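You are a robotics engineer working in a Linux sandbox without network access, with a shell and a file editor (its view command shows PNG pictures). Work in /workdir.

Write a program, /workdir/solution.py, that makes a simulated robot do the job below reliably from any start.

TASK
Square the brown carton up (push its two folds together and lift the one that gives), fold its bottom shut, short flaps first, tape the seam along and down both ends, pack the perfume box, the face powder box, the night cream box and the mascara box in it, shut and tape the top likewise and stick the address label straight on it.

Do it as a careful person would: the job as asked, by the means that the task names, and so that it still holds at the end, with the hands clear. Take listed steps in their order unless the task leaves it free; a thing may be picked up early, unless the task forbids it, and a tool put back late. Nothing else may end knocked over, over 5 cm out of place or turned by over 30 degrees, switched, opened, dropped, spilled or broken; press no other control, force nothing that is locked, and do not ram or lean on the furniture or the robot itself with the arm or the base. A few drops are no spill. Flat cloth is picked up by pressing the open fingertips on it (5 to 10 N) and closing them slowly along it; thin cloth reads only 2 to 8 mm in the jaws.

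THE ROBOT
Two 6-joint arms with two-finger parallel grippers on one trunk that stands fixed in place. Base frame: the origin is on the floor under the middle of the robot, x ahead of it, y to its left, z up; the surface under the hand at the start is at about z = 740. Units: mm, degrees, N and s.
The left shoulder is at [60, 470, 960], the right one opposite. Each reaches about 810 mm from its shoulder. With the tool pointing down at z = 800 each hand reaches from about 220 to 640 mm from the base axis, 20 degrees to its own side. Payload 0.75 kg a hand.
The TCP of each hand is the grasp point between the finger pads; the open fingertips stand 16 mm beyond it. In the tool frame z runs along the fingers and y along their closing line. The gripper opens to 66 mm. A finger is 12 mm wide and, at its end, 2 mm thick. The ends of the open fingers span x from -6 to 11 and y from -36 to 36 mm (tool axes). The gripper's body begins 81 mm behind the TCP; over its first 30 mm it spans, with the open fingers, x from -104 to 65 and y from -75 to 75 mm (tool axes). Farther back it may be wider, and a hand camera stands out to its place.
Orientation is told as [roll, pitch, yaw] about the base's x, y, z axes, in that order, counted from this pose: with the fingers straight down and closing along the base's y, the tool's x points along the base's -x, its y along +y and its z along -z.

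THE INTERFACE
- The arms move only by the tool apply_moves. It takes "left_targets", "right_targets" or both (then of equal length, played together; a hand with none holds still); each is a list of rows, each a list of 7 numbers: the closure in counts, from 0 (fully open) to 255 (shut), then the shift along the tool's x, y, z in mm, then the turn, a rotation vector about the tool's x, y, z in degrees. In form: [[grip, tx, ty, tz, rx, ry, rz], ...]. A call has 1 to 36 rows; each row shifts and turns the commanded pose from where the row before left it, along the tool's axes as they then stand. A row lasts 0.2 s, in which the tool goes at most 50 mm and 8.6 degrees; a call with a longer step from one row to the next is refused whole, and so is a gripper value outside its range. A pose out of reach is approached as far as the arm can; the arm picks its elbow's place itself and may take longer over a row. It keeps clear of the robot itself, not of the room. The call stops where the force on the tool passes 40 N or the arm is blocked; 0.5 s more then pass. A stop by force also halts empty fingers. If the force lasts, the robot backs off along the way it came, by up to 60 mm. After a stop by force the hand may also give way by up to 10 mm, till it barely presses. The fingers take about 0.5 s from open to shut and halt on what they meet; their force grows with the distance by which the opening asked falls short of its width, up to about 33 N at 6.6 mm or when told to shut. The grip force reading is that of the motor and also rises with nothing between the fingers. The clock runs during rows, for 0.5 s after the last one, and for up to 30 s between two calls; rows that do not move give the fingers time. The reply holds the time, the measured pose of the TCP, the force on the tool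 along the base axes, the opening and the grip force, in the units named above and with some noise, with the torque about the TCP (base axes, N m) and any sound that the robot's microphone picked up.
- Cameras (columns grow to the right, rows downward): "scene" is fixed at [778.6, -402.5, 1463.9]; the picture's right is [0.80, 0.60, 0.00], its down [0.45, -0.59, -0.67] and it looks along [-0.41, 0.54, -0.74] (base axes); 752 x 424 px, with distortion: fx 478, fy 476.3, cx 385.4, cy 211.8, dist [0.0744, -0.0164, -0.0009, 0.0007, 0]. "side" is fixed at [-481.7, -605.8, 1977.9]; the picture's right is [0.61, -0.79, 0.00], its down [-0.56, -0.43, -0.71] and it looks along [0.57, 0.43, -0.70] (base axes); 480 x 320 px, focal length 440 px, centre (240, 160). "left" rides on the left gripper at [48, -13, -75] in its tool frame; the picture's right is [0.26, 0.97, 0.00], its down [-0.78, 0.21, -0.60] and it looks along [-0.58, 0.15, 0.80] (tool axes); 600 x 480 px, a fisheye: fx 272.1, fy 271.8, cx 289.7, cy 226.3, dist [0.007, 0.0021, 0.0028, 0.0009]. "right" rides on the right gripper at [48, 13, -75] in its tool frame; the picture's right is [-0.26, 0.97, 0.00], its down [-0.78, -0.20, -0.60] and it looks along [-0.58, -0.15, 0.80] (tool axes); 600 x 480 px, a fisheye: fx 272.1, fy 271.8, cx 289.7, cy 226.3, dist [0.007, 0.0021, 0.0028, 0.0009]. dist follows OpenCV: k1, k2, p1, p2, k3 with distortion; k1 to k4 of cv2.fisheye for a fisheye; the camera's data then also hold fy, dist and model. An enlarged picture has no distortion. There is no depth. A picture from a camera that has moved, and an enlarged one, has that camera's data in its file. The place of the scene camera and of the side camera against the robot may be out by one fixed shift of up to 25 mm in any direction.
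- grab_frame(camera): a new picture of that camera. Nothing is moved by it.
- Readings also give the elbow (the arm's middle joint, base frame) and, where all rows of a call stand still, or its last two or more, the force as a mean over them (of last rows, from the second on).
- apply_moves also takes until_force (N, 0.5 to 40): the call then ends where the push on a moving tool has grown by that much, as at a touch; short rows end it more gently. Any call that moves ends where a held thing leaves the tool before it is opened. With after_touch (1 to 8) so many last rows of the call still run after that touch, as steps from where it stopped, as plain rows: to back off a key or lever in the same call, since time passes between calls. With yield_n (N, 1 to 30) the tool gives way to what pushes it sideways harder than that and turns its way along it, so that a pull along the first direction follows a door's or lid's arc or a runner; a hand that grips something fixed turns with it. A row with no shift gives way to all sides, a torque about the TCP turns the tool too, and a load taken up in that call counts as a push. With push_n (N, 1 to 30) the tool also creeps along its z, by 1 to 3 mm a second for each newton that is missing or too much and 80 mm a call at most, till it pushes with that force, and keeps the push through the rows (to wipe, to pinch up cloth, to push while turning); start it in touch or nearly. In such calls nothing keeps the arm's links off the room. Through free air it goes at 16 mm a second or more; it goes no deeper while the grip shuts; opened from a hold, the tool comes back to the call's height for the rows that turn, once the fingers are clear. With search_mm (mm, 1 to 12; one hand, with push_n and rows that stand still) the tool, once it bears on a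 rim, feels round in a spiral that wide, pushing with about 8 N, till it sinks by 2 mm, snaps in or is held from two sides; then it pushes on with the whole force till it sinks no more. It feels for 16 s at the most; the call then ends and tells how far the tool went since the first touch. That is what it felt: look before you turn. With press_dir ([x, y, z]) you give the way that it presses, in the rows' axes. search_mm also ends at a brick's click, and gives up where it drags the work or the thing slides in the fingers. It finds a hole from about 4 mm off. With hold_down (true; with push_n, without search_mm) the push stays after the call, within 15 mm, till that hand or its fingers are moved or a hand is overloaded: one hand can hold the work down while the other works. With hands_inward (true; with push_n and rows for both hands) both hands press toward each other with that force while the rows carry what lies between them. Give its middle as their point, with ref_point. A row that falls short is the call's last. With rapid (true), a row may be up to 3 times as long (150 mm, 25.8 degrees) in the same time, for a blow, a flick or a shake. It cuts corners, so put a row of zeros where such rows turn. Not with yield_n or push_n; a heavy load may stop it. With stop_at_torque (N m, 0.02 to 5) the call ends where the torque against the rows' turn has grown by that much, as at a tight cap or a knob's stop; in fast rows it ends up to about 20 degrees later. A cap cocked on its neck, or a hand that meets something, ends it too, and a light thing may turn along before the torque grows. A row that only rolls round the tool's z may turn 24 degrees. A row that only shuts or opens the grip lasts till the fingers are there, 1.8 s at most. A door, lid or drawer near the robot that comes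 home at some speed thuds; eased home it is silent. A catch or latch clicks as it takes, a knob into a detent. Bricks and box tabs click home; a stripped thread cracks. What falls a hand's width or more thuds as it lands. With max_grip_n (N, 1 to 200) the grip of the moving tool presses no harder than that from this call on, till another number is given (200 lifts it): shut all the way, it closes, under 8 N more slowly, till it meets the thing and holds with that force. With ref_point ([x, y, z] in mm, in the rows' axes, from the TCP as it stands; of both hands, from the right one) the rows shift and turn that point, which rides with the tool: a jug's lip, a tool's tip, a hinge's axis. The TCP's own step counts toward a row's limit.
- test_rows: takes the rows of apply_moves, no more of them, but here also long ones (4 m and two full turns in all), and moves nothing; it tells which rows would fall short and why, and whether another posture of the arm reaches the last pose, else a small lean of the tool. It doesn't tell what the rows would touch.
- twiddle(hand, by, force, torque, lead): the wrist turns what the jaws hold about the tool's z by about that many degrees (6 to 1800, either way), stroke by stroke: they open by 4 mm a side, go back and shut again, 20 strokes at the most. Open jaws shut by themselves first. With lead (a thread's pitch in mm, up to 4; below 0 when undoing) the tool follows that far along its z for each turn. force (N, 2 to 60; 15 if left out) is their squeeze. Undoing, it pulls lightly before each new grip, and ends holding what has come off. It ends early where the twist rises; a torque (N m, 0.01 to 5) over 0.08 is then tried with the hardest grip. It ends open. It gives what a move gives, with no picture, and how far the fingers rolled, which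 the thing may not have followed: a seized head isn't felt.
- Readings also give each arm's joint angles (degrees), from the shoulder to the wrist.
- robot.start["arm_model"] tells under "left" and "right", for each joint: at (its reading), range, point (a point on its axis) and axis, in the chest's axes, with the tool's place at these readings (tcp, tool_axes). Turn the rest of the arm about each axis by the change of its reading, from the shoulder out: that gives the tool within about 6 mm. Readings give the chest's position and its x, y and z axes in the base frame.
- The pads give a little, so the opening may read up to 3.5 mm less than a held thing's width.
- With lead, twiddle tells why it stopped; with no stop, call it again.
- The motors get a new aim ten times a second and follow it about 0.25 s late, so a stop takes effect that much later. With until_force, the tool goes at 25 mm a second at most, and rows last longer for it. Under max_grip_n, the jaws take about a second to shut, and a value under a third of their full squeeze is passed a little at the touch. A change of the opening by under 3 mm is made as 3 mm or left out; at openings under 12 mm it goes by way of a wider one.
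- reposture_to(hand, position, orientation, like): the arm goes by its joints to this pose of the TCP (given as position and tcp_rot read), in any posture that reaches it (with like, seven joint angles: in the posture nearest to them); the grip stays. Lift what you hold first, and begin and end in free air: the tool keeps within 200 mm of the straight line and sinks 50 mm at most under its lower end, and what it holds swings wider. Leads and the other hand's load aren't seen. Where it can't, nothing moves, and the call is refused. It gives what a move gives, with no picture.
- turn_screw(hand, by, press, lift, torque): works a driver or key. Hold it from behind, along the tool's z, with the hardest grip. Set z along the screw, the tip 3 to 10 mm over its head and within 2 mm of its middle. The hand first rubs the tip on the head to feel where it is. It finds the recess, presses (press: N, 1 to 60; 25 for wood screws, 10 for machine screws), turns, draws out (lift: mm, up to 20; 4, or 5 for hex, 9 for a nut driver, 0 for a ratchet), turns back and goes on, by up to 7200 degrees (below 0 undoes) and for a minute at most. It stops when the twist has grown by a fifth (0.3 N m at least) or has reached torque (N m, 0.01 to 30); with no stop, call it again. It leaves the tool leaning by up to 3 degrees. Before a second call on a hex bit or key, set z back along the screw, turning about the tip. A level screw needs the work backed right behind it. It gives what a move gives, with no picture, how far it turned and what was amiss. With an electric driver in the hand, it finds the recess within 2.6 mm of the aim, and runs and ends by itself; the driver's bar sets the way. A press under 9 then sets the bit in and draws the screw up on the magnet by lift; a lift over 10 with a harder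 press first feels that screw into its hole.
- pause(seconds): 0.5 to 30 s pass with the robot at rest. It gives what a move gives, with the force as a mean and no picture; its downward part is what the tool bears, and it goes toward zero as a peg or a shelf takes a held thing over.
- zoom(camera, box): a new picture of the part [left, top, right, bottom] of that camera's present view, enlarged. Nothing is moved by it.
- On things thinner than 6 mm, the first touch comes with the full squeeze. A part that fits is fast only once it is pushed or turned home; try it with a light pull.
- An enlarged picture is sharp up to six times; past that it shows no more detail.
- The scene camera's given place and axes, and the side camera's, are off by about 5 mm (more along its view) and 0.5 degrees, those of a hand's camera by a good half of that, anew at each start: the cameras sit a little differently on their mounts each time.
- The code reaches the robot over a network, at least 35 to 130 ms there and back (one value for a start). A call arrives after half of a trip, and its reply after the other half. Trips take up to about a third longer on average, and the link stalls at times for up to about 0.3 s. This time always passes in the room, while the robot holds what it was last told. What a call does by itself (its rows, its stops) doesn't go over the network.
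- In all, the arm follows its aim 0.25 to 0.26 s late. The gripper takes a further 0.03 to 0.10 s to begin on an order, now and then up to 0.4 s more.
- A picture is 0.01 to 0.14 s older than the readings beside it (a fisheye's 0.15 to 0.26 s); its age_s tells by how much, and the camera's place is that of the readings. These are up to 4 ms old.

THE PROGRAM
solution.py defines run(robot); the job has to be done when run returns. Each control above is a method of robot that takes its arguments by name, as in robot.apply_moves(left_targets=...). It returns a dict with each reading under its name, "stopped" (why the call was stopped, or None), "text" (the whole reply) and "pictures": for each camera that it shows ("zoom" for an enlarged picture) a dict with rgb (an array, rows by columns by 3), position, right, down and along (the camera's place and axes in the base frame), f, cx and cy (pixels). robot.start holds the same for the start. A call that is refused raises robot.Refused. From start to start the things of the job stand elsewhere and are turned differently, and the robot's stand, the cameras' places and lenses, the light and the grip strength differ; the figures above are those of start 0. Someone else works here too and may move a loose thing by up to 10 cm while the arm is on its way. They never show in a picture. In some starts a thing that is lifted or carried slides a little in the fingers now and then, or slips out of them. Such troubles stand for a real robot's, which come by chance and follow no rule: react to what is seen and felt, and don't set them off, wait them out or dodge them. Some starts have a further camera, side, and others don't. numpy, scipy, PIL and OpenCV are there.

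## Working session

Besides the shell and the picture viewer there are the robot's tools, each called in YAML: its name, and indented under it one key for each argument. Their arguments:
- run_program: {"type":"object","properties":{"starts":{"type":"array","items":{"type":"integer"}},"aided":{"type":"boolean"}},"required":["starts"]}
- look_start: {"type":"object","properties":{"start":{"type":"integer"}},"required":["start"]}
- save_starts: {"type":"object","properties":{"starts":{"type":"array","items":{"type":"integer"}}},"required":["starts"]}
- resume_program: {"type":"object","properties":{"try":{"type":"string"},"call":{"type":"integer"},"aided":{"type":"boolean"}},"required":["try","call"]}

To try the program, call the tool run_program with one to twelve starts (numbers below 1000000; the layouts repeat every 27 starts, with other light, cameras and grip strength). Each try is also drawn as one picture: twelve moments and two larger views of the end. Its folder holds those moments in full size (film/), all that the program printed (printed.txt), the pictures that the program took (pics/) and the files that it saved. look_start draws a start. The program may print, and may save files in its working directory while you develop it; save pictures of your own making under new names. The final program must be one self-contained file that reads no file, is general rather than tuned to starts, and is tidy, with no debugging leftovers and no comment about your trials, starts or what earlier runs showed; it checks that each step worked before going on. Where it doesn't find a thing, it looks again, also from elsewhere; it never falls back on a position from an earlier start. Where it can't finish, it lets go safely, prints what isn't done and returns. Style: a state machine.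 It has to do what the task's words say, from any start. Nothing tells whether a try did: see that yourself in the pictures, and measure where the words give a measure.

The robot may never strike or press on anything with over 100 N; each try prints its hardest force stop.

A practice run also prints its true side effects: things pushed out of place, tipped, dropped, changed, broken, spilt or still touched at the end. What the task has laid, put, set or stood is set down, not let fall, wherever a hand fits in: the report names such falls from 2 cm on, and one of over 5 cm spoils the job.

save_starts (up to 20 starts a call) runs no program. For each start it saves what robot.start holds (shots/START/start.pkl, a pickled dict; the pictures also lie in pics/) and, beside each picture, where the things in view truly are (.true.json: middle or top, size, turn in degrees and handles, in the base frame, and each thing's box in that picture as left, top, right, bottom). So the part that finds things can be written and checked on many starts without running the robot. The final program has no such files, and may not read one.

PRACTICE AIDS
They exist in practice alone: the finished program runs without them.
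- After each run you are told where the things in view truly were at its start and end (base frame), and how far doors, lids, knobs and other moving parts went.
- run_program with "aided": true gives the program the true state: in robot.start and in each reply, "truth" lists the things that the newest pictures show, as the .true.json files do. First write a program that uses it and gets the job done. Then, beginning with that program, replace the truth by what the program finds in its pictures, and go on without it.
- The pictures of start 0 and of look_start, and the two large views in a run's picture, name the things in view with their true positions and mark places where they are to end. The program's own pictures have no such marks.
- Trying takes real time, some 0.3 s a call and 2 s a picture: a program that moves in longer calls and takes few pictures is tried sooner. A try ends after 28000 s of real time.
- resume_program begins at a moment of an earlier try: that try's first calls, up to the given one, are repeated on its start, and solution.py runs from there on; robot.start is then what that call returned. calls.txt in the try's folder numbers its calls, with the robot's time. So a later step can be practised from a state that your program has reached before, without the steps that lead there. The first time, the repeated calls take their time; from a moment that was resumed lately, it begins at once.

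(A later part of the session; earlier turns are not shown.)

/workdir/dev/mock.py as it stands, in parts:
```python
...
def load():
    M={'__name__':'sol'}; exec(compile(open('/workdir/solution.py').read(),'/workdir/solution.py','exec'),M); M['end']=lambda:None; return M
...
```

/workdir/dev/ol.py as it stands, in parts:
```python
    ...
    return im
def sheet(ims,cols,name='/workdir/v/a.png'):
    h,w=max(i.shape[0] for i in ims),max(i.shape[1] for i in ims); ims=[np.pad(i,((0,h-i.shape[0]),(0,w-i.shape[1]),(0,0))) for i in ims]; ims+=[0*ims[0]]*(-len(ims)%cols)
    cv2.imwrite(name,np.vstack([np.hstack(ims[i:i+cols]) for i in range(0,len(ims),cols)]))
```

run_program:
  starts: [159,161,154,157,135,142,149,147]

```text
start 159: the program ran to its end; ended at 2009 s after 1152 calls; force stops 0; side effects: none; picture: runs/126_start159/film.png
truly, at the start (base frame, mm): perfume box middle [330.0, 301.0, 757.0], turned -179.0 degrees; brown carton inside top [448.0, 107.0, 813.0], turned -115.0 degrees; face powder box middle [401.0, -224.0, 752.0], turned -21.0 degrees; night cream box middle [552.0, 250.0, 758.0], turned -74.0 degrees; mascara box middle [350.0, -346.0, 751.0], turned -81.0 degrees; address label middle [532.0, -281.0, 815.0], turned -73.0 degrees; brown carton right bottom flap middle [340.0, -30.0, 744.0], turned to -0.0 degrees (shut 90.0, open 0.0); brown carton right wall middle [410.0, -63.0, 744.0], turned to 2.0 degrees (shut 90.0, open 0.0); brown carton back bottom flap middle [350.0, -1.0, 751.0], turned to 0.0 degrees (shut 90.0, open 0.0); brown carton back wall middle [423.0, -36.0, 751.0], turned to 178.0 degrees (shut 90.0, open 0.0); brown carton front bottom flap middle [410.0, 125.0, 742.0], turned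 to 0.0 degrees (shut 90.0, open 0.0); brown carton left bottom flap middle [426.0, 151.0, 748.0], turned to 0.0 degrees (shut 90.0, open 0.0); brown carton right top flap middle [480.0, -97.0, 744.0], turned to -0.0 degrees (shut 90.0, open 0.0); brown carton back top flap middle [496.0, -71.0, 751.0], turned to 0.0 degrees (shut 90.0, open 0.0); brown carton left wall middle [496.0, 117.0, 748.0], turned to 2.0 degrees (shut 90.0, open 0.0); purple sponge pack middle [355.0, -410.0, 785.0], turned -90.0 degrees
truly, at the end (base frame, mm): brown carton middle [350.0, 174.0, 787.0], turned 24.0 degrees; perfume box middle [348.0, 95.0, 764.0], turned 114.0 degrees; brown carton inside top [379.0, 108.0, 748.0], turned 24.0 degrees; face powder box middle [425.0, 128.0, 759.0], turned -66.0 degrees; night cream box middle [423.0, 127.0, 789.0], turned -156.0 degrees; mascara box middle [352.0, 95.0, 792.0], turned -66.0 degrees; address label middle [390.0, 76.0, 835.0], turned -66.0 degrees; purple sponge pack middle [355.0, -410.0, 785.0], turned -90.0 degrees; pink sponge pack middle [455.0, -410.0, 785.0], turned -90.0 degrees; red tape gun middle [503.0, 386.0, 789.0], turned -21.0 degrees; hook rack sign middle [395.0, -625.0, 766.0], turned -90.0 degrees; orange sponge pack middle [555.0, -410.0, 785.0], turned -90.0 degrees; notched bar middle [330.0, -625.0, 749.0], turned -90.0 degrees; hook rack base middle [515.0, -625.0, 751.0], turned -90.0 degrees; brown carton front top flap middle [365.0, 141.0, 833.0], turned to 90.1 degrees (shut 90.0, open 0.0)
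truly, parts that move: brown carton right bottom flap turns from 90 (shut) to 0 (open) degrees: -0 at the start, -0.3 to 98.8 on the way, 89.7 at the end; brown carton right wall turns from 90 (shut) to 0 (open) degrees: 2 at the start, 2 to 135 on the way, 89.8 at the end; brown carton back bottom flap turns from 90 (shut) to 0 (open) degrees: 0 at the start, -1.5 to 90.3 on the way, 90 at the end; brown carton back wall turns from 90 (shut) to 0 (open) degrees: 178 at the start, 45 to 178 on the way, 90.2 at the end; brown carton front bottom flap turns from 90 (shut) to 0 (open) degrees: 0 at the start, -1.5 to 90.3 on the way, 90 at the end; brown carton left bottom flap turns from 90 (shut) to 0 (open) degrees: 0 at the start, 0 to 93.3 on the way, 89.7 at the end; brown carton right top flap turns from 90 (shut) to 0 (open) degrees: -0 at the start, -0.3 to 92.2 on the way, 89.9 at the end; brown carton back top flap turns from 90 (shut) to 0 (open) degrees: 0 at the start, -84.7 to 90.3 on the way, 90.2 at the end
clear: the night cream box is not in the left hand
clear: no room for the right hand
put_gun_back: stopped in row 17 (left hand): the held thing left the tool; the commanded pose is now the measured one
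The carton is packed, taped and labelled.

start 161: the program ran to its end; ended at 1943 s after 1098 calls; force stops 0; side effects: none; picture: runs/126_start161/film.png
truly, at the start (base frame, mm): perfume box middle [461.0, 262.0, 757.0], turned -96.0 degrees; brown carton inside top [413.0, 66.0, 813.0], turned -83.0 degrees; face powder box middle [498.0, -229.0, 752.0], turned 112.0 degrees; night cream box middle [604.0, 256.0, 758.0], turned 77.0 degrees; mascara box middle [531.0, -327.0, 751.0], turned 47.0 degrees; address label middle [684.0, -270.0, 815.0], turned -99.0 degrees; brown carton left bottom flap middle [372.0, 91.0, 748.0], turned to 0.0 degrees (shut 90.0, open 0.0); brown carton left wall middle [449.0, 100.0, 748.0], turned to 2.0 degrees (shut 90.0, open 0.0); brown carton front bottom flap middle [372.0, 61.0, 742.0], turned to 0.0 degrees (shut 90.0, open 0.0); brown carton left top flap middle [526.0, 109.0, 748.0], turned to 0.0 degrees (shut 90.0, open 0.0); brown carton front top flap middle [534.0, 80.0, 742.0], turned to 0.0 degrees (shut 90.0, open 0.0); brown carton back bottom flap middle [388.0, -78.0, 751.0], turned to 0.0 degrees (shut 90.0, open 0.0); brown carton right bottom flap middle [395.0, -107.0, 744.0], turned to -0.0 degrees (shut 90.0, open 0.0); brown carton back wall middle [469.0, -69.0, 751.0], turned to 178.0 degrees (shut 90.0, open 0.0); brown carton right wall middle [472.0, -99.0, 744.0], turned to 2.0 degrees (shut 90.0, open 0.0); brown carton back top flap middle [550.0, -59.0, 751.0], turned to 0.0 degrees (shut 90.0, open 0.0)
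truly, at the end (base frame, mm): brown carton middle [389.0, 148.0, 787.0], turned 28.0 degrees; perfume box middle [399.0, 72.0, 764.0], turned -62.0 degrees; brown carton inside top [422.0, 85.0, 748.0], turned 28.0 degrees; face powder box middle [461.0, 105.0, 759.0], turned -62.0 degrees; night cream box middle [463.0, 106.0, 789.0], turned 118.0 degrees; mascara box middle [662.0, 271.0, 751.0], turned -95.0 degrees; address label middle [437.0, 53.0, 835.0], turned -61.0 degrees; purple sponge pack middle [455.0, -410.0, 785.0], turned -90.0 degrees; pink sponge pack middle [555.0, -410.0, 785.0], turned -90.0 degrees; hook rack sign middle [495.0, -625.0, 766.0], turned -90.0 degrees; notched bar middle [430.0, -625.0, 749.0], turned -90.0 degrees
truly, parts that move: brown carton left bottom flap turns from 90 (shut) to 0 (open) degrees: 0 at the start, 0 to 95.4 on the way, 89.7 at the end; brown carton left wall turns from 90 (shut) to 0 (open) degrees: 2 at the start, 2 to 135 on the way, 89.1 at the end; brown carton front bottom flap turns from 90 (shut) to 0 (open) degrees: 0 at the start, -1.5 to 90.3 on the way, 90 at the end; brown carton left top flap turns from 90 (shut) to 0 (open) degrees: 0 at the start, 0 to 93.7 on the way, 89.9 at the end; brown carton front top flap turns from 90 (shut) to 0 (open) degrees: 0 at the start, -84.7 to 90.3 on the way, 90.1 at the end; brown carton back bottom flap turns from 90 (shut) to 0 (open) degrees: 0 at the start, -1.5 to 90.3 on the way, 90 at the end; brown carton right bottom flap turns from 90 (shut) to 0 (open) degrees: -0 at the start, -0.1 to 99.6 on the way, 89.7 at the end; brown carton back wall turns from 90 (shut) to 0 (open) degrees: 178 at the start, 45 to 178 on the way, 90.9 at the end
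pack: stopped in row 6 (left hand): the held thing left the tool; the commanded pose is now the measured one
The carton is packed, taped and labelled.

start 154: the program ran to its end; ended at 354 s after 204 calls; force stops 0; side effects: none; picture: runs/126_start154/film.png
truly, at the start (base frame, mm): perfume box middle [350.0, 81.0, 757.0], turned 0.0 degrees; brown carton inside top [501.0, 188.0, 813.0], turned -102.0 degrees; face powder box middle [435.0, -183.0, 752.0], turned 112.0 degrees; night cream box middle [386.0, 364.0, 758.0], turned -80.0 degrees; mascara box middle [648.0, -277.0, 751.0], turned -37.0 degrees; address label middle [594.0, -160.0, 815.0], turned -76.0 degrees; brown carton left bottom flap middle [471.0, 225.0, 748.0], turned to 0.0 degrees (shut 90.0, open 0.0); brown carton front bottom flap middle [461.0, 197.0, 742.0], turned to 0.0 degrees (shut 90.0, open 0.0); hook rack sign middle [445.0, -575.0, 766.0], turned -90.0 degrees; notched bar middle [380.0, -575.0, 749.0], turned -90.0 degrees; saddle hook middle [456.0, -775.0, 771.0], turned -90.0 degrees; brown carton left wall middle [547.0, 209.0, 748.0], turned to 2.0 degrees (shut 90.0, open 0.0); saddle hook middle [456.0, -820.0, 771.0], turned -90.0 degrees; hook holder middle [478.0, -820.0, 760.0], turned -90.0 degrees; saddle hook middle [456.0, -865.0, 771.0], turned -90.0 degrees; brown carton back bottom flap middle [431.0, 60.0, 751.0], turned to 0.0 degrees (shut 90.0, open 0.0)
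truly, at the end (base frame, mm): perfume box middle [379.0, 527.0, 757.0], turned 100.0 degrees; brown carton inside top [502.0, 188.0, 813.0], turned -103.0 degrees; face powder box middle [486.0, 605.0, 752.0], turned -72.0 degrees; night cream box middle [386.0, 364.0, 758.0], turned -80.0 degrees; mascara box middle [653.0, -308.0, 751.0], turned -54.0 degrees; address label middle [594.0, -160.0, 815.0], turned -76.0 degrees; purple sponge pack middle [405.0, -360.0, 785.0], turned -90.0 degrees; hook rack sign middle [445.0, -575.0, 766.0], turned -90.0 degrees; pink sponge pack middle [505.0, -360.0, 785.0], turned -90.0 degrees; notched bar middle [380.0, -575.0, 749.0], turned -90.0 degrees; red tape gun middle [565.0, 488.0, 769.0], turned 5.0 degrees; orange sponge pack middle [605.0, -360.0, 785.0], turned -90.0 degrees; hook rack base middle [565.0, -575.0, 751.0], turned -90.0 degrees
truly, parts that move: brown carton left bottom flap turns from 90 (shut) to 0 (open) degrees: 0 at the start, 0 to 0 on the way, 0 at the end; brown carton front bottom flap turns from 90 (shut) to 0 (open) degrees: 0 at the start, 0 to 0 on the way, -0 at the end; brown carton left wall turns from 90 (shut) to 0 (open) degrees: 2 at the start, 2 to 2 on the way, 2 at the end; brown carton back bottom flap turns from 90 (shut) to 0 (open) degrees: 0 at the start, 0 to 0 on the way, 0 at the end; brown carton left top flap turns from 90 (shut) to 0 (open) degrees: 0 at the start, 0 to 0 on the way, 0 at the end; brown carton front top flap turns from 90 (shut) to 0 (open) degrees: 0 at the start, 0 to 0 on the way, -0 at the end; brown carton right bottom flap turns from 90 (shut) to 0 (open) degrees: -0 at the start, -0 to -0 on the way, 0 at the end; brown carton back wall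 turns from 90 (shut) to 0 (open) degrees: 178 at the start, 178 to 178 on the way, 178 at the end
clear: no room for the right hand
clear: no room for the right hand
clear: no room for the right hand
clear: no room for the right hand
clear: no room for the right hand
Not done: square the carton up; shut and tape its bottom; pack the perfume box; pack the face powder box; pack the night cream box; pack the mascara box; shut and tape its top; stick the label straight on it

start 157: the program ran to its end; ended at 680 s after 322 calls; force stops 1, the hardest at 42 N; side effects: none; picture: runs/126_start157/film.png
truly, at the start (base frame, mm): perfume box middle [343.0, 409.0, 757.0], turned -82.0 degrees; brown carton inside top [465.0, 205.0, 813.0], turned -90.0 degrees; face powder box middle [443.0, -122.0, 752.0], turned -146.0 degrees; night cream box middle [466.0, 399.0, 758.0], turned -39.0 degrees; mascara box middle [336.0, -88.0, 751.0], turned 108.0 degrees; address label middle [542.0, -140.0, 815.0], turned -110.0 degrees; brown carton back bottom flap middle [422.0, 66.0, 751.0], turned to 0.0 degrees (shut 90.0, open 0.0); brown carton back wall middle [504.0, 65.0, 751.0], turned to 178.0 degrees (shut 90.0, open 0.0); brown carton left bottom flap middle [427.0, 236.0, 748.0], turned to 0.0 degrees (shut 90.0, open 0.0); purple sponge pack middle [355.0, -310.0, 785.0], turned -90.0 degrees; brown carton left wall middle [505.0, 235.0, 748.0], turned to 2.0 degrees (shut 90.0, open 0.0); brown carton front bottom flap middle [423.0, 205.0, 742.0], turned to 0.0 degrees (shut 90.0, open 0.0); label feeder middle [601.0, -161.0, 777.0], turned -110.0 degrees; brown carton back top flap middle [585.0, 64.0, 751.0], turned to 0.0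 degrees (shut 90.0, open 0.0); pink sponge pack middle [455.0, -310.0, 785.0], turned -90.0 degrees; brown carton left top flap middle [582.0, 235.0, 748.0], turned to 0.0 degrees (shut 90.0, open 0.0)
truly, at the end (base frame, mm): brown carton middle [453.0, 175.0, 742.0], turned -93.0 degrees; perfume box middle [343.0, 409.0, 757.0], turned -82.0 degrees; brown carton inside top [413.0, 177.0, 813.0], turned -93.0 degrees; face powder box middle [589.0, 383.0, 752.0], turned -9.0 degrees; night cream box middle [315.0, 603.0, 758.0], turned -14.0 degrees; mascara box middle [409.0, 349.0, 751.0], turned -70.0 degrees; address label middle [542.0, -140.0, 815.0], turned -110.0 degrees; hook rack sign middle [395.0, -525.0, 766.0], turned -90.0 degrees; red tape gun middle [445.0, 544.0, 769.0], turned 5.0 degrees; notched bar middle [330.0, -525.0, 749.0], turned -90.0 degrees; purple sponge pack middle [355.0, -310.0, 785.0], turned -90.0 degrees; brown carton left bottom flap middle [379.0, 245.0, 805.0], turned to 0.3 degrees (shut 90.0, open 0.0); pink sponge pack middle [455.0, -310.0, 785.0], turned -90.0 degrees; brown carton left wall middle [456.0, 241.0, 805.0], turned to 59.7 degrees (shut 90.0, open 0.0); hook rack base middle [515.0, -525.0, 751.0], turned -90.0 degrees; orange sponge pack middle [555.0, -310.0, 785.0], turned -90.0 degrees
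truly, parts that move: brown carton back bottom flap turns from 90 (shut) to 0 (open) degrees: 0 at the start, 0 to 0.5 on the way, 0.5 at the end; brown carton back wall turns from 90 (shut) to 0 (open) degrees: 178 at the start, 71.3 to 178 on the way, 120.3 at the end; brown carton left bottom flap turns from 90 (shut) to 0 (open) degrees: 0 at the start, 0 to 0.4 on the way, 0.3 at the end; brown carton left wall turns from 90 (shut) to 0 (open) degrees: 2 at the start, 2 to 108.7 on the way, 59.7 at the end; brown carton front bottom flap turns from 90 (shut) to 0 (open) degrees: 0 at the start, 0 to 0.1 on the way, 0.1 at the end; brown carton back top flap turns from 90 (shut) to 0 (open) degrees: 0 at the start, 0 to 0 on the way, 0 at the end; brown carton left top flap turns from 90 (shut) to 0 (open) degrees: 0 at the start, 0 to 0 on the way, 0 at the end; brown carton front top flap turns from 90 (shut) to 0 (open) degrees: 0 at the start, 0 to 0.4 on the way, 0.4 at the end
square: stopped in row 11 (left hand): the force on the tool passed its limit at 42 N (the readings are from after the stop); the commanded pose is now the measured one
drag: the carton is not as it should be
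drag: the carton is not as it should be
drag: the carton is not as it should be
drag: the carton is not as it should be
drag: the carton is not as it should be
Not done: square the carton up; shut and tape its bottom; pack the perfume box; pack the face powder box; pack the night cream box; pack the mascara box; shut and tape its top; stick the label straight on it

start 135: the program ran to its end; ended at 1337 s after 680 calls; force stops 2, the hardest at 40 N; side effects: none; picture: runs/126_start135/film.png
truly, at the start (base frame, mm): brown carton middle [388.0, 127.0, 742.0], turned -95.0 degrees; perfume box middle [365.0, 334.0, 757.0], turned -5.0 degrees; brown carton inside top [348.0, 131.0, 813.0], turned -95.0 degrees; face powder box middle [420.0, -209.0, 752.0], turned 90.0 degrees; night cream box middle [508.0, 308.0, 758.0], turned 117.0 degrees; mascara box middle [332.0, -163.0, 751.0], turned 119.0 degrees; address label middle [498.0, -158.0, 815.0], turned -84.0 degrees; brown carton back bottom flap middle [294.0, -4.0, 751.0], turned to 0.0 degrees (shut 90.0, open 0.0); brown carton right bottom flap middle [295.0, -35.0, 744.0], turned to -0.0 degrees (shut 90.0, open 0.0); brown carton back wall middle [375.0, -12.0, 751.0], turned to 178.0 degrees (shut 90.0, open 0.0); brown carton right wall middle [372.0, -42.0, 744.0], turned to 2.0 degrees (shut 90.0, open 0.0); red tape gun middle [455.0, 498.0, 769.0], turned -5.0 degrees; brown carton right top flap middle [449.0, -49.0, 744.0], turned to -0.0 degrees (shut 90.0, open 0.0); brown carton back top flap middle [456.0, -20.0, 751.0], turned to 0.0 degrees (shut 90.0, open 0.0); brown carton front bottom flap middle [307.0, 135.0, 742.0], turned to 0.0 degrees (shut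 90.0, open 0.0); brown carton left bottom flap middle [313.0, 165.0, 748.0], turned to 0.0 degrees (shut 90.0, open 0.0)
truly, at the end (base frame, mm): perfume box middle [326.0, 385.0, 757.0], turned -5.0 degrees; brown carton inside top [351.0, 91.0, 896.0], turned -147.0 degrees; face powder box middle [422.0, 603.0, 752.0], turned -149.0 degrees; night cream box middle [331.0, 571.0, 758.0], turned 160.0 degrees; mascara box middle [402.0, 376.0, 751.0], turned -146.0 degrees; address label middle [498.0, -158.0, 815.0], turned -84.0 degrees; red tape gun middle [455.0, 492.0, 769.0], turned -6.0 degrees; purple sponge pack middle [355.0, -360.0, 785.0], turned -90.0 degrees; hook rack sign middle [395.0, -575.0, 766.0], turned -90.0 degrees; pink sponge pack middle [455.0, -360.0, 785.0], turned -90.0 degrees; notched bar middle [330.0, -575.0, 749.0], turned -90.0 degrees; orange sponge pack middle [555.0, -360.0, 785.0], turned -90.0 degrees; brown carton left bottom flap middle [406.0, 127.0, 898.0], turned to 90.0 degrees (shut 90.0, open 0.0); hook rack base middle [515.0, -575.0, 751.0], turned -90.0 degrees; brown carton front bottom flap middle [331.0, 121.0, 902.0], turned to 90.3 degrees (shut 90.0, open 0.0); brown carton left wall middle [436.0, 146.0, 856.0], turned to 89.7 degrees (shut 90.0, open 0.0)
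truly, parts that move: brown carton back bottom flap turns from 90 (shut) to 0 (open) degrees: 0 at the start, -2.7 to 90.3 on the way, 90.3 at the end; brown carton right bottom flap turns from 90 (shut) to 0 (open) degrees: -0 at the start, -0 to 100.8 on the way, 90 at the end; brown carton back wall turns from 90 (shut) to 0 (open) degrees: 178 at the start, 45 to 178 on the way, 90.3 at the end; brown carton right wall turns from 90 (shut) to 0 (open) degrees: 2 at the start, 2 to 135 on the way, 89.7 at the end; brown carton right top flap turns from 90 (shut) to 0 (open) degrees: -0 at the start, -0 to -0 on the way, 0 at the end; brown carton back top flap turns from 90 (shut) to 0 (open) degrees: 0 at the start, 0 to 3.5 on the way, 0.2 at the end; brown carton front bottom flap turns from 90 (shut) to 0 (open) degrees: 0 at the start, -1.5 to 90.3 on the way, 90.3 at the end; brown carton left bottom flap turns from 90 (shut) to 0 (open) degrees: 0 at the start, 0 to 95.6 on the way, 90 at the end
clear: the perfume box is not in the left hand
run_tape: the left arm does not reach [ 661.  182. 1015.]
check_tape: the tape does not run all the way
start_tape: the left arm has no posture for its way
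start_tape: the left arm has no posture for its way
start_tape: the left arm has no posture for its way
start_tape: the left arm has no posture for its way
start_tape: the left arm has no posture for its way
Not done: shut and tape its bottom; pack the perfume box; pack the face powder box; pack the night cream box; pack the mascara box; shut and tape its top; stick the label straight on it

start 142: the program ran to its end; ended at 1922 s after 1092 calls; force stops 0; side effects: none; picture: runs/126_start142/film.png
truly, at the start (base frame, mm): perfume box middle [394.0, 260.0, 757.0], turned -78.0 degrees; brown carton inside top [397.0, 31.0, 813.0], turned -83.0 degrees; face powder box middle [386.0, -281.0, 752.0], turned -43.0 degrees; night cream box middle [594.0, 210.0, 758.0], turned 65.0 degrees; mascara box middle [506.0, -309.0, 751.0], turned -92.0 degrees; address label middle [599.0, -220.0, 815.0], turned -72.0 degrees; brown carton back bottom flap middle [373.0, -113.0, 751.0], turned to 0.0 degrees (shut 90.0, open 0.0); brown carton right bottom flap middle [381.0, -142.0, 744.0], turned to -0.0 degrees (shut 90.0, open 0.0); brown carton back wall middle [454.0, -102.0, 751.0], turned to 178.0 degrees (shut 90.0, open 0.0); brown carton right wall middle [457.0, -133.0, 744.0], turned to 2.0 degrees (shut 90.0, open 0.0); brown carton front bottom flap middle [355.0, 26.0, 742.0], turned to 0.0 degrees (shut 90.0, open 0.0); brown carton left bottom flap middle [355.0, 56.0, 748.0], turned to 0.0 degrees (shut 90.0, open 0.0); brown carton back top flap middle [534.0, -92.0, 751.0], turned to 0.0 degrees (shut 90.0, open 0.0); brown carton right top flap middle [534.0, -122.0, 744.0], turned to -0.0 degrees (shut 90.0, open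 0.0); brown carton left wall middle [432.0, 66.0, 748.0], turned to 2.0 degrees (shut 90.0, open 0.0); brown carton front top flap middle [517.0, 47.0, 742.0], turned to 0.0 degrees (shut 90.0, open 0.0)
truly, at the end (base frame, mm): brown carton middle [361.0, 154.0, 787.0], turned 22.0 degrees; perfume box middle [361.0, 76.0, 764.0], turned -68.0 degrees; brown carton inside top [387.0, 87.0, 748.0], turned 22.0 degrees; face powder box middle [431.0, 103.0, 759.0], turned 112.0 degrees; night cream box middle [427.0, 104.0, 789.0], turned 112.0 degrees; mascara box middle [363.0, 78.0, 792.0], turned 112.0 degrees; address label middle [399.0, 52.0, 835.0], turned -69.0 degrees; purple sponge pack middle [405.0, -410.0, 785.0], turned -90.0 degrees; pink sponge pack middle [505.0, -410.0, 785.0], turned -90.0 degrees; hook rack sign middle [445.0, -625.0, 766.0], turned -90.0 degrees; notched bar middle [380.0, -625.0, 749.0], turned -90.0 degrees; orange sponge pack middle [605.0, -410.0, 785.0], turned -90.0 degrees; red tape gun middle [586.0, 386.0, 769.0], turned 4.0 degrees
truly, parts that move: brown carton back bottom flap turns from 90 (shut) to 0 (open) degrees: 0 at the start, -1.5 to 90.3 on the way, 90 at the end; brown carton right bottom flap turns from 90 (shut) to 0 (open) degrees: -0 at the start, -0.3 to 97.3 on the way, 89.7 at the end; brown carton back wall turns from 90 (shut) to 0 (open) degrees: 178 at the start, 45 to 178 on the way, 90.3 at the end; brown carton right wall turns from 90 (shut) to 0 (open) degrees: 2 at the start, 2 to 135 on the way, 89.7 at the end; brown carton front bottom flap turns from 90 (shut) to 0 (open) degrees: 0 at the start, -1.5 to 90.3 on the way, 90 at the end; brown carton left bottom flap turns from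 90 (shut) to 0 (open) degrees: 0 at the start, 0 to 94.8 on the way, 89.7 at the end; brown carton back top flap turns from 90 (shut) to 0 (open) degrees: 0 at the start, -82.1 to 90.3 on the way, 90.2 at the end; brown carton right top flap turns from 90 (shut) to 0 (open) degrees: -0 at the start, -0.7 to 93.3 on the way, 89.9 at the end
clear: stopped in row 4 (left hand): the held thing left the tool; the commanded pose is now the measured one
The carton is packed, taped and labelled.

start 149: the program ran to its end; ended at 2104 s after 1124 calls; force stops 0; side effects: none; picture: runs/126_start149/film.png
truly, at the start (base frame, mm): brown carton middle [461.0, 154.0, 742.0], turned -92.0 degrees; perfume box middle [368.0, 316.0, 757.0], turned 109.0 degrees; brown carton inside top [421.0, 155.0, 813.0], turned -92.0 degrees; face powder box middle [327.0, -143.0, 752.0], turned 36.0 degrees; night cream box middle [483.0, 352.0, 758.0], turned -146.0 degrees; mascara box middle [469.0, -139.0, 751.0], turned 75.0 degrees; address label middle [564.0, -217.0, 815.0], turned -115.0 degrees; brown carton back bottom flap middle [376.0, 17.0, 751.0], turned to 0.0 degrees (shut 90.0, open 0.0); brown carton right bottom flap middle [379.0, -14.0, 744.0], turned to -0.0 degrees (shut 90.0, open 0.0); red tape gun middle [450.0, 506.0, 769.0], turned 0.0 degrees; brown carton back wall middle [457.0, 14.0, 751.0], turned to 178.0 degrees (shut 90.0, open 0.0); brown carton right wall middle [456.0, -16.0, 744.0], turned to 2.0 degrees (shut 90.0, open 0.0); brown carton left bottom flap middle [384.0, 186.0, 748.0], turned to 0.0 degrees (shut 90.0, open 0.0); brown carton left wall middle [462.0, 184.0, 748.0], turned to 2.0 degrees (shut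 90.0, open 0.0); brown carton left top flap middle [539.0, 182.0, 748.0], turned to 0.0 degrees (shut 90.0, open 0.0); brown carton front bottom flap middle [379.0, 156.0, 742.0], turned to 0.0 degrees (shut 90.0, open 0.0)
truly, at the end (base frame, mm): perfume box middle [375.0, 120.0, 764.0], turned 128.0 degrees; brown carton inside top [401.0, 143.0, 748.0], turned 38.0 degrees; face powder box middle [439.0, 174.0, 759.0], turned -51.0 degrees; night cream box middle [435.0, 170.0, 789.0], turned -141.0 degrees; mascara box middle [365.0, 115.0, 792.0], turned -50.0 degrees; address label middle [564.0, -217.0, 815.0], turned -115.0 degrees; hook rack sign middle [395.0, -575.0, 766.0], turned -90.0 degrees; purple sponge pack middle [355.0, -360.0, 785.0], turned -90.0 degrees; red tape gun middle [453.0, 498.0, 769.0], turned -3.0 degrees; pink sponge pack middle [455.0, -360.0, 785.0], turned -90.0 degrees; notched bar middle [330.0, -575.0, 749.0], turned -90.0 degrees; orange sponge pack middle [555.0, -360.0, 785.0], turned -90.0 degrees; hook rack base middle [515.0, -575.0, 751.0], turned -90.0 degrees; brown carton right top flap middle [453.0, 185.0, 829.0], turned to 90.0 degrees (shut 90.0, open 0.0); brown carton front top flap middle [378.0, 172.0, 833.0], turned to 90.3 degrees (shut 90.0, open 0.0); brown carton right wall middle [481.0, 207.0, 787.0], turned to 89.7 degrees (shut 90.0, open 0.0)
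truly, parts that move: brown carton back bottom flap turns from 90 (shut) to 0 (open) degrees: 0 at the start, -1.5 to 90.3 on the way, 90 at the end; brown carton right bottom flap turns from 90 (shut) to 0 (open) degrees: -0 at the start, -0.8 to 102.3 on the way, 89.7 at the end; brown carton back wall turns from 90 (shut) to 0 (open) degrees: 178 at the start, 45 to 178 on the way, 90.3 at the end; brown carton right wall turns from 90 (shut) to 0 (open) degrees: 2 at the start, 2 to 135 on the way, 89.7 at the end; brown carton left bottom flap turns from 90 (shut) to 0 (open) degrees: 0 at the start, 0 to 91.8 on the way, 89.7 at the end; brown carton left wall turns from 90 (shut) to 0 (open) degrees: 2 at the start, 2 to 135 on the way, 89.7 at the end; brown carton left top flap turns from 90 (shut) to 0 (open) degrees: 0 at the start, 0 to 94 on the way, 90 at the end; brown carton front bottom flap turns from 90 (shut) to 0 (open) degrees: 0 at the start, -1.5 to 90.3 on the way, 90 at the end
tip_over: the right arm has no posture for its way
run_tape: the right arm does not reach [419. 107. 864.]
check_tape: the tape does not run all the way
start_tape: the left arm has no posture for its way
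start_tape: the left arm has no posture for its way
start_tape: the left arm has no posture for its way
start_tape: the left arm has no posture for its way
start_tape: the left arm has no posture for its way
Not done: shut and tape its top; stick the label straight on it

start 147: the program ran to its end; ended at 1859 s after 1061 calls; force stops 0; side effects: none; picture: runs/126_start147/film.png
truly, at the start (base frame, mm): perfume box middle [305.0, 270.0, 757.0], turned -90.0 degrees; brown carton inside top [355.0, 105.0, 813.0], turned -90.0 degrees; face powder box middle [562.0, -62.0, 752.0], turned -126.0 degrees; night cream box middle [405.0, 298.0, 758.0], turned -77.0 degrees; mascara box middle [415.0, -295.0, 751.0], turned -61.0 degrees; address label middle [513.0, -240.0, 815.0], turned -90.0 degrees; brown carton left wall middle [395.0, 135.0, 748.0], turned to 2.0 degrees (shut 90.0, open 0.0); brown carton left bottom flap middle [318.0, 135.0, 748.0], turned to 0.0 degrees (shut 90.0, open 0.0); brown carton left top flap middle [472.0, 135.0, 748.0], turned to 0.0 degrees (shut 90.0, open 0.0); brown carton front bottom flap middle [314.0, 105.0, 742.0], turned to 0.0 degrees (shut 90.0, open 0.0); brown carton front top flap middle [476.0, 105.0, 742.0], turned to 0.0 degrees (shut 90.0, open 0.0); hook rack sign middle [345.0, -625.0, 766.0], turned -90.0 degrees; saddle hook middle [356.0, -825.0, 771.0], turned -90.0 degrees; notched bar middle [280.0, -625.0, 749.0], turned -90.0 degrees; red tape gun middle [423.0, 410.0, 769.0], turned 0.0 degrees; hook rack base middle [465.0, -625.0, 751.0], turned -90.0 degrees
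truly, at the end (base frame, mm): brown carton middle [367.0, 169.0, 787.0], turned 25.0 degrees; perfume box middle [368.0, 90.0, 764.0], turned -65.0 degrees; brown carton inside top [397.0, 104.0, 748.0], turned 25.0 degrees; face powder box middle [439.0, 123.0, 759.0], turned 25.0 degrees; night cream box middle [437.0, 121.0, 789.0], turned -155.0 degrees; mascara box middle [367.0, 92.0, 792.0], turned 115.0 degrees; address label middle [410.0, 72.0, 837.0], turned -64.0 degrees; pink sponge pack middle [405.0, -410.0, 785.0], turned -90.0 degrees; purple sponge pack middle [305.0, -410.0, 785.0], turned -90.0 degrees; red tape gun middle [427.0, 411.0, 769.0], turned 4.0 degrees; orange sponge pack middle [505.0, -410.0, 785.0], turned -90.0 degrees; hook rack sign middle [345.0, -625.0, 766.0], turned -90.0 degrees; hook rack base middle [465.0, -625.0, 751.0], turned -90.0 degrees; notched bar middle [280.0, -625.0, 749.0], turned -90.0 degrees; brown carton front top flap middle [382.0, 137.0, 833.0], turned to 90.2 degrees (shut 90.0, open 0.0)
truly, parts that move: brown carton left wall turns from 90 (shut) to 0 (open) degrees: 2 at the start, 2 to 135 on the way, 89.8 at the end; brown carton left bottom flap turns from 90 (shut) to 0 (open) degrees: 0 at the start, 0 to 91.9 on the way, 89.7 at the end; brown carton left top flap turns from 90 (shut) to 0 (open) degrees: 0 at the start, -0.8 to 97.2 on the way, 89.9 at the end; brown carton front bottom flap turns from 90 (shut) to 0 (open) degrees: 0 at the start, -1.5 to 90.3 on the way, 90 at the end; brown carton front top flap turns from 90 (shut) to 0 (open) degrees: 0 at the start, -85.4 to 90.3 on the way, 90.2 at the end; brown carton back wall turns from 90 (shut) to 0 (open) degrees: 178 at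 the start, 45 to 178 on the way, 90.2 at the end; brown carton back top flap turns from 90 (shut) to 0 (open) degrees: 0 at the start, -82.5 to 90.3 on the way, 90.2 at the end; brown carton back bottom flap turns from 90 (shut) to 0 (open) degrees: 0 at the start, -1.9 to 90.3 on the way, 90 at the end
The carton is packed, taped and labelled.
```

```bash
cd /workdir; ls runs/126_start135 runs/126_start135/film; ls runs/126_start135/pics | wc -l; ls runs/126_start135/pics | sed -n '100,104p'; cat runs/126_start135/pics/$(ls runs/126_start135/pics | grep json | sed -n 60p); echo; for s in 135 149; do echo $s; awk '{k=$4; if(k=="pause"&&p=="pause") print "pause-pause",$0; p=k}' runs/126_start$s/calls.txt | head; grep -v "apply_moves$\|pause$\|grab_frame$" runs/126_start$s/calls.txt | tr '\n' ';' | cut -c1-900; done
```

```text
runs/126_start135:
calls.txt
film
film.png
pics
printed.txt
solution.py

runs/126_start135/film:
00_0s.png
01_42s.png
02_98s.png
03_142s.png
04_220s.png
05_304s.png
06_470s.png
07_648s.png
08_811s.png
09_947s.png
10_1170s.png
11_1337s.png
230
334_left.png
339_right.json
339_right.png
342_right.json
342_right.png
{"position": [321.7, -92.5, 1134.2], "right": [-0.7008, 0.6515, 0.2904], "down": [0.5153, 0.1808, 0.8377], "along": [0.4933, 0.7367, -0.4624], "f": 272.1, "cx": 289.7, "cy": 226.3, "fy": 271.8, "dist": [0.007, 0.0021, 0.0028, 0.0009], "model": "fisheye", "age_s": 0.193}
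135
149
558 1025.6 s reposture_to;561 1028.2 s reposture_to;569 1043.1 s reposture_to;581 1068.3 s reposture_to;597 1108.7 s reposture_to;822 1530.9 s reposture_to;864 1637.6 s reposture_to;867 1640.7 s reposture_to;
```

View /workdir/runs/126_start135/film.png

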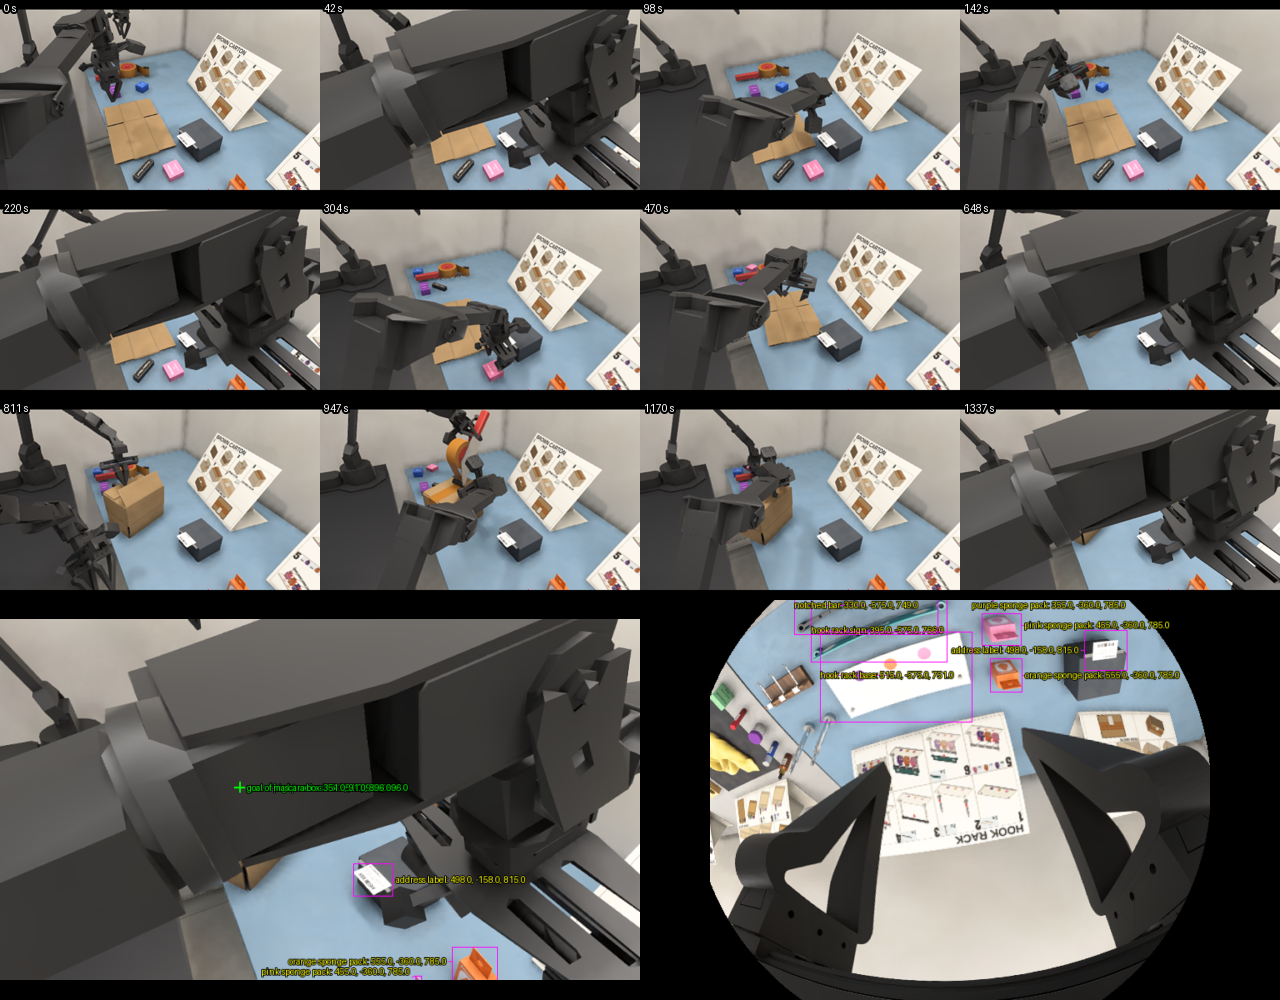

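```bash
cd /workdir; cat > dev/pv.py <<'E'
"""pv.py run from to [cols scale every]: sheet of the program's pictures"""
import sys,glob,cv2,json,numpy as np
run,a,b=sys.argv[1],int(sys.argv[2]),int(sys.argv[3]); cols,k,ev=(list(map(float,sys.argv[4:]))+[5,.45,1][len(sys.argv)-4:]); cols=int(cols)
t={int(l.split()[0]):l.split()[1] for l in open('/workdir/runs/%s/calls.txt'%run) if l[0].isdigit()}
F=sorted((int(f.split('/')[-1].split('_')[0]),f) for f in glob.glob('/workdir/runs/%s/pics/*.png'%run)); ims=[]
for n,f in [x for x in F if a<=x[0]<=b][::int(ev)]:
    im=cv2.resize(cv2.imread(f),(int(600*k),int(480*k)),interpolation=cv2.INTER_AREA); p=json.load(open(f[:-3]+'json'))['position']
    cv2.putText(im,'%d %s %d,%d,%d'%(n,f.split('_')[-1][0],*p),(3,14),0,.45,(0,255,255),1); ims.append(im)
ims+=[0*ims[0]]*(-len(ims)%cols); cv2.imwrite('/workdir/v/a.png',np.vstack([np.hstack(ims[i:i+cols]) for i in range(0,len(ims),cols)]))
E
awk '$2>925 && $2<1075{printf "%s:%s%s ",$1,$2,substr($4,1,1)}' runs/126_start135/calls.txt; python3 dev/pv.py 126_start135 515 575 5 .42
```

```text
466:926.8a 467:928.6a 468:930.3a 469:931.4p 470:931.6g 471:933.5a 472:934.7p 473:934.8g 474:937.0a 475:938.2p 476:938.3g 477:941.5a 478:942.6p 479:942.8g 480:945.9a 481:947.0p 482:947.1g 483:950.1a 484:951.2p 485:951.4g 486:954.3a 487:955.4p 488:955.6g 489:957.5a 490:958.6p 491:958.8g 492:960.5a 493:961.7p 494:961.8g 495:963.4a 496:965.4a 497:966.6p 498:966.7g 499:969.2a 500:970.6p 501:972.1a 502:973.5p 503:975.2a 504:976.5a 505:977.8a 506:979.0a 507:986.3a 508:989.4a 509:990.4a 510:992.3a 511:995.2a 512:1000.6a 513:1003.3a 514:1004.4p 515:1004.5g 516:1007.9a 517:1009.0p 518:1009.2g 519:1012.7a 520:1016.7a 521:1017.8p 522:1018.0g 523:1022.0a 524:1023.2p 525:1023.4g 526:1028.6a 527:1036.0a 528:1037.1p 529:1037.3g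 530:1043.8a 531:1047.0a 532:1048.1p 533:1048.3g 534:1051.0a 535:1052.2p 536:1052.3g 537:1055.2a 538:1059.6a 539:1060.7p 540:1060.9g 541:1064.8a 542:1066.0p 543:1066.1g 544:1069.9a 545:1074.2a 
```

View /workdir/v/a.png

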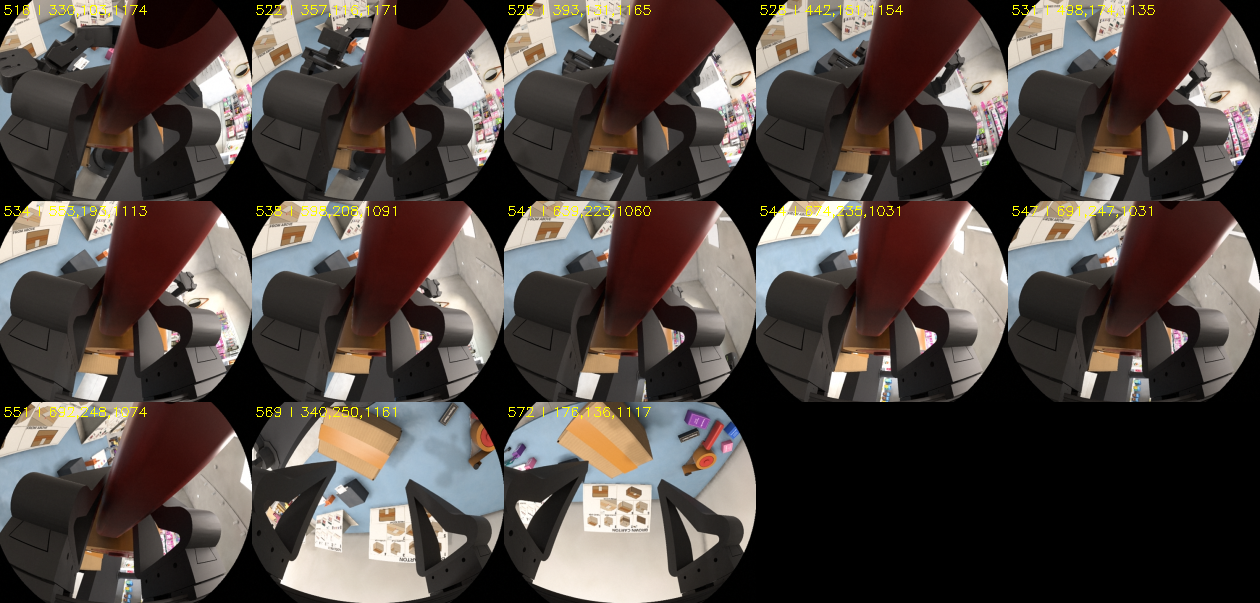

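```bash
cd /workdir; python3 - <<'E'
import glob,cv2,numpy as np
def P(run): return [f for n,f in sorted((int(f.split('/')[-1].split('_')[0]),f) for f in glob.glob('runs/%s/pics/*.png'%run))]
a=P('126_start147')[-2:]; b=P('126_start159')
ims=[cv2.resize(cv2.imread(f)[130:330,170:420],(500,400),interpolation=cv2.INTER_CUBIC) for f in a]
print([f.split('/')[-1] for f in b[-18:]])
ims+=[cv2.resize(cv2.imread(f),(500,400)) for f in (b[-14],b[-12],b[-11])]
f=sorted(glob.glob('runs/126_start159/film/*'))[-1]; ims.append(cv2.resize(cv2.imread(b[-10]),(500,400)))
cv2.imwrite('v/a.png',np.vstack([np.hstack(ims[:3]),np.hstack(ims[3:])]))
E
python3 - <<'E'
import glob,re
for f in sorted(glob.glob('/workdir/runs/12[145]_*/printed.txt')):
    st=None; out=[]; state=''
    for l in open(f):
        if l.startswith('== '): state=l.split()[1]
        if l.startswith('   best') and not st: st=list(map(float,l.split('[')[1].split(']')[0].split()))
        if l.startswith('   carton [') and state in('fold_short_flaps','hold_short_flaps','shut_lid','check_tape','pack'):
            x=list(map(float,l.split('[')[1].split(']')[0].split())); out.append('%s(%d %d %d)'%(state[0],x[0]-st[0],x[1]-st[1],x[2]-st[2]))
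    print(f.split('/')[3][:3],f.split('start')[1].split('/')[0],*map(int,st or []),*out)
E
```

```text
['1107_left.png', '1110_left.png', '1113_left.png', '1116_left.png', '1119_left.png', '1122_left.png', '1126_left.png', '1141_left.png', '1144_left.png', '1148_right.png', '1151_right.png', '1155_left.png', '1159_right.png', '1162_right.png', '1181_left.png', '1184_left.png', '1215_left.png', '1218_left.png']
121 84 375 105 22 f(4 2 0) h(-5 3 1) s(-3 -3 0) c(-3 -1 -1) p(3 -2 0) f(0 0 0) h(0 0 0) s(1 -2 -1) c(1 0 -1)
121 86 385 135 28 f(5 1 0) h(0 0 0) s(1 -5 -2) c(1 -4 -2) p(1 -4 0) f(0 0 0) h(0 0 0) s(2 -3 0) c(2 -2 0)
121 89 395 105 24 f(3 0 0) h(-7 0 0) s(-2 -9 -3) c(-1 -8 -4) p(5 -1 0) f(2 0 0) h(2 0 -1) s(1 -1 -1) c(2 0 -2)
121 90 375 105 22 f(4 2 0) h(0 4 0) s(4 0 -1) c(5 1 -2) p(4 -1 0) f(1 -1 0) h(0 -1 0) s(2 2 0) c(2 2 0)
121 94 375 60 22
121 95 375 135 28 f(5 3 0) h(0 4 1) s(3 -4 0) c(4 -3 -1) p(2 -1 0) f(0 -1 0) h(0 0 0) s(0 -1 0) c(0 -1 0)
124 100 395 105 24 f(2 4 1) h(0 5 0) s(2 1 -1) c(3 0 -1) p(7 -3 0) f(-1 -2 0) h(-3 -2 -1) s(-2 -5 -4) c(-2 -4 -4)
124 101 375 75 22 f(5 2 0) h(4 4 0) s(9 -2 -1) c(10 -1 -1) p(0 0 0) f(0 -1 0) h(0 -1 0) s(1 -6 0) c(0 -6 -1)
124 102 395 105 24
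124 103 395 105 24 f(4 1 0) h(-4 0 0) s(-1 -10 -2) c(-1 -9 -3) p(0 -4 0) f(0 -2 0) h(-1 -1 0) s(2 -5 0) c(2 -5 0)
124 117 375 105 22 f(9 4 0) h(0 4 -1) s(-1 2 -3) c(0 2 -3) p(1 -5 0) f(0 -4 0) h(0 -4 0) s(0 -9 0) c(0 -9 0)
124 121 375 75 22 f(5 1 0) h(0 3 0) s(3 -3 -1) c(3 -2 -2) p(4 -3 0) p(4 -3 0) f(0 -2 0) h(-1 -2 0) s(0 0 -1) c(0 0 -1)
124 97 385 105 22 f(2 5 3) h(-1 7 3) s(-1 4 2) c(-1 4 2) p(0 -4 0) f(-1 -3 0) h(-3 -3 0) s(-2 -7 -2) c(-2 -7 -2)
124 98 395 105 24 f(3 5 1) h(0 7 1) s(0 3 -1) c(1 3 0) p(5 -2 1) f(2 -1 0) h(3 -1 -1) s(2 -3 -1) c(3 -4 0)
125 113 385 135 28 f(4 2 0) h(0 3 0) s(8 -12 -4) c(8 -12 -4) p(3 0 0) f(0 -2 0) h(-1 0 0) s(2 -5 -1) c(1 -5 -1)
125 129 395 105 24 f(6 2 0) h(5 5 0) s(6 2 0) c(6 3 -1) p(8 0 0) f(0 0 1) h(0 0 0) s(11 -11 0) c(10 -10 -1)
125 132 385 105 24 f(6 2 0) h(5 4 0) s(9 -4 -3)
125 133 385 105 24 f(3 2 0) h(-6 3 0) s(-3 -5 0) c(-4 -4 -1) p(1 0 0) f(1 -1 0) h(1 0 0) s(4 0 0) c(3 1 0)
125 134 415 90 26 f(2 3 1) h(-7 2 0) s(-5 0 -2) c(-6 -2 -1) p(1 -4 1) f(0 0 0) h(0 -3 0) s(3 -3 0) c(4 -3 0)
```

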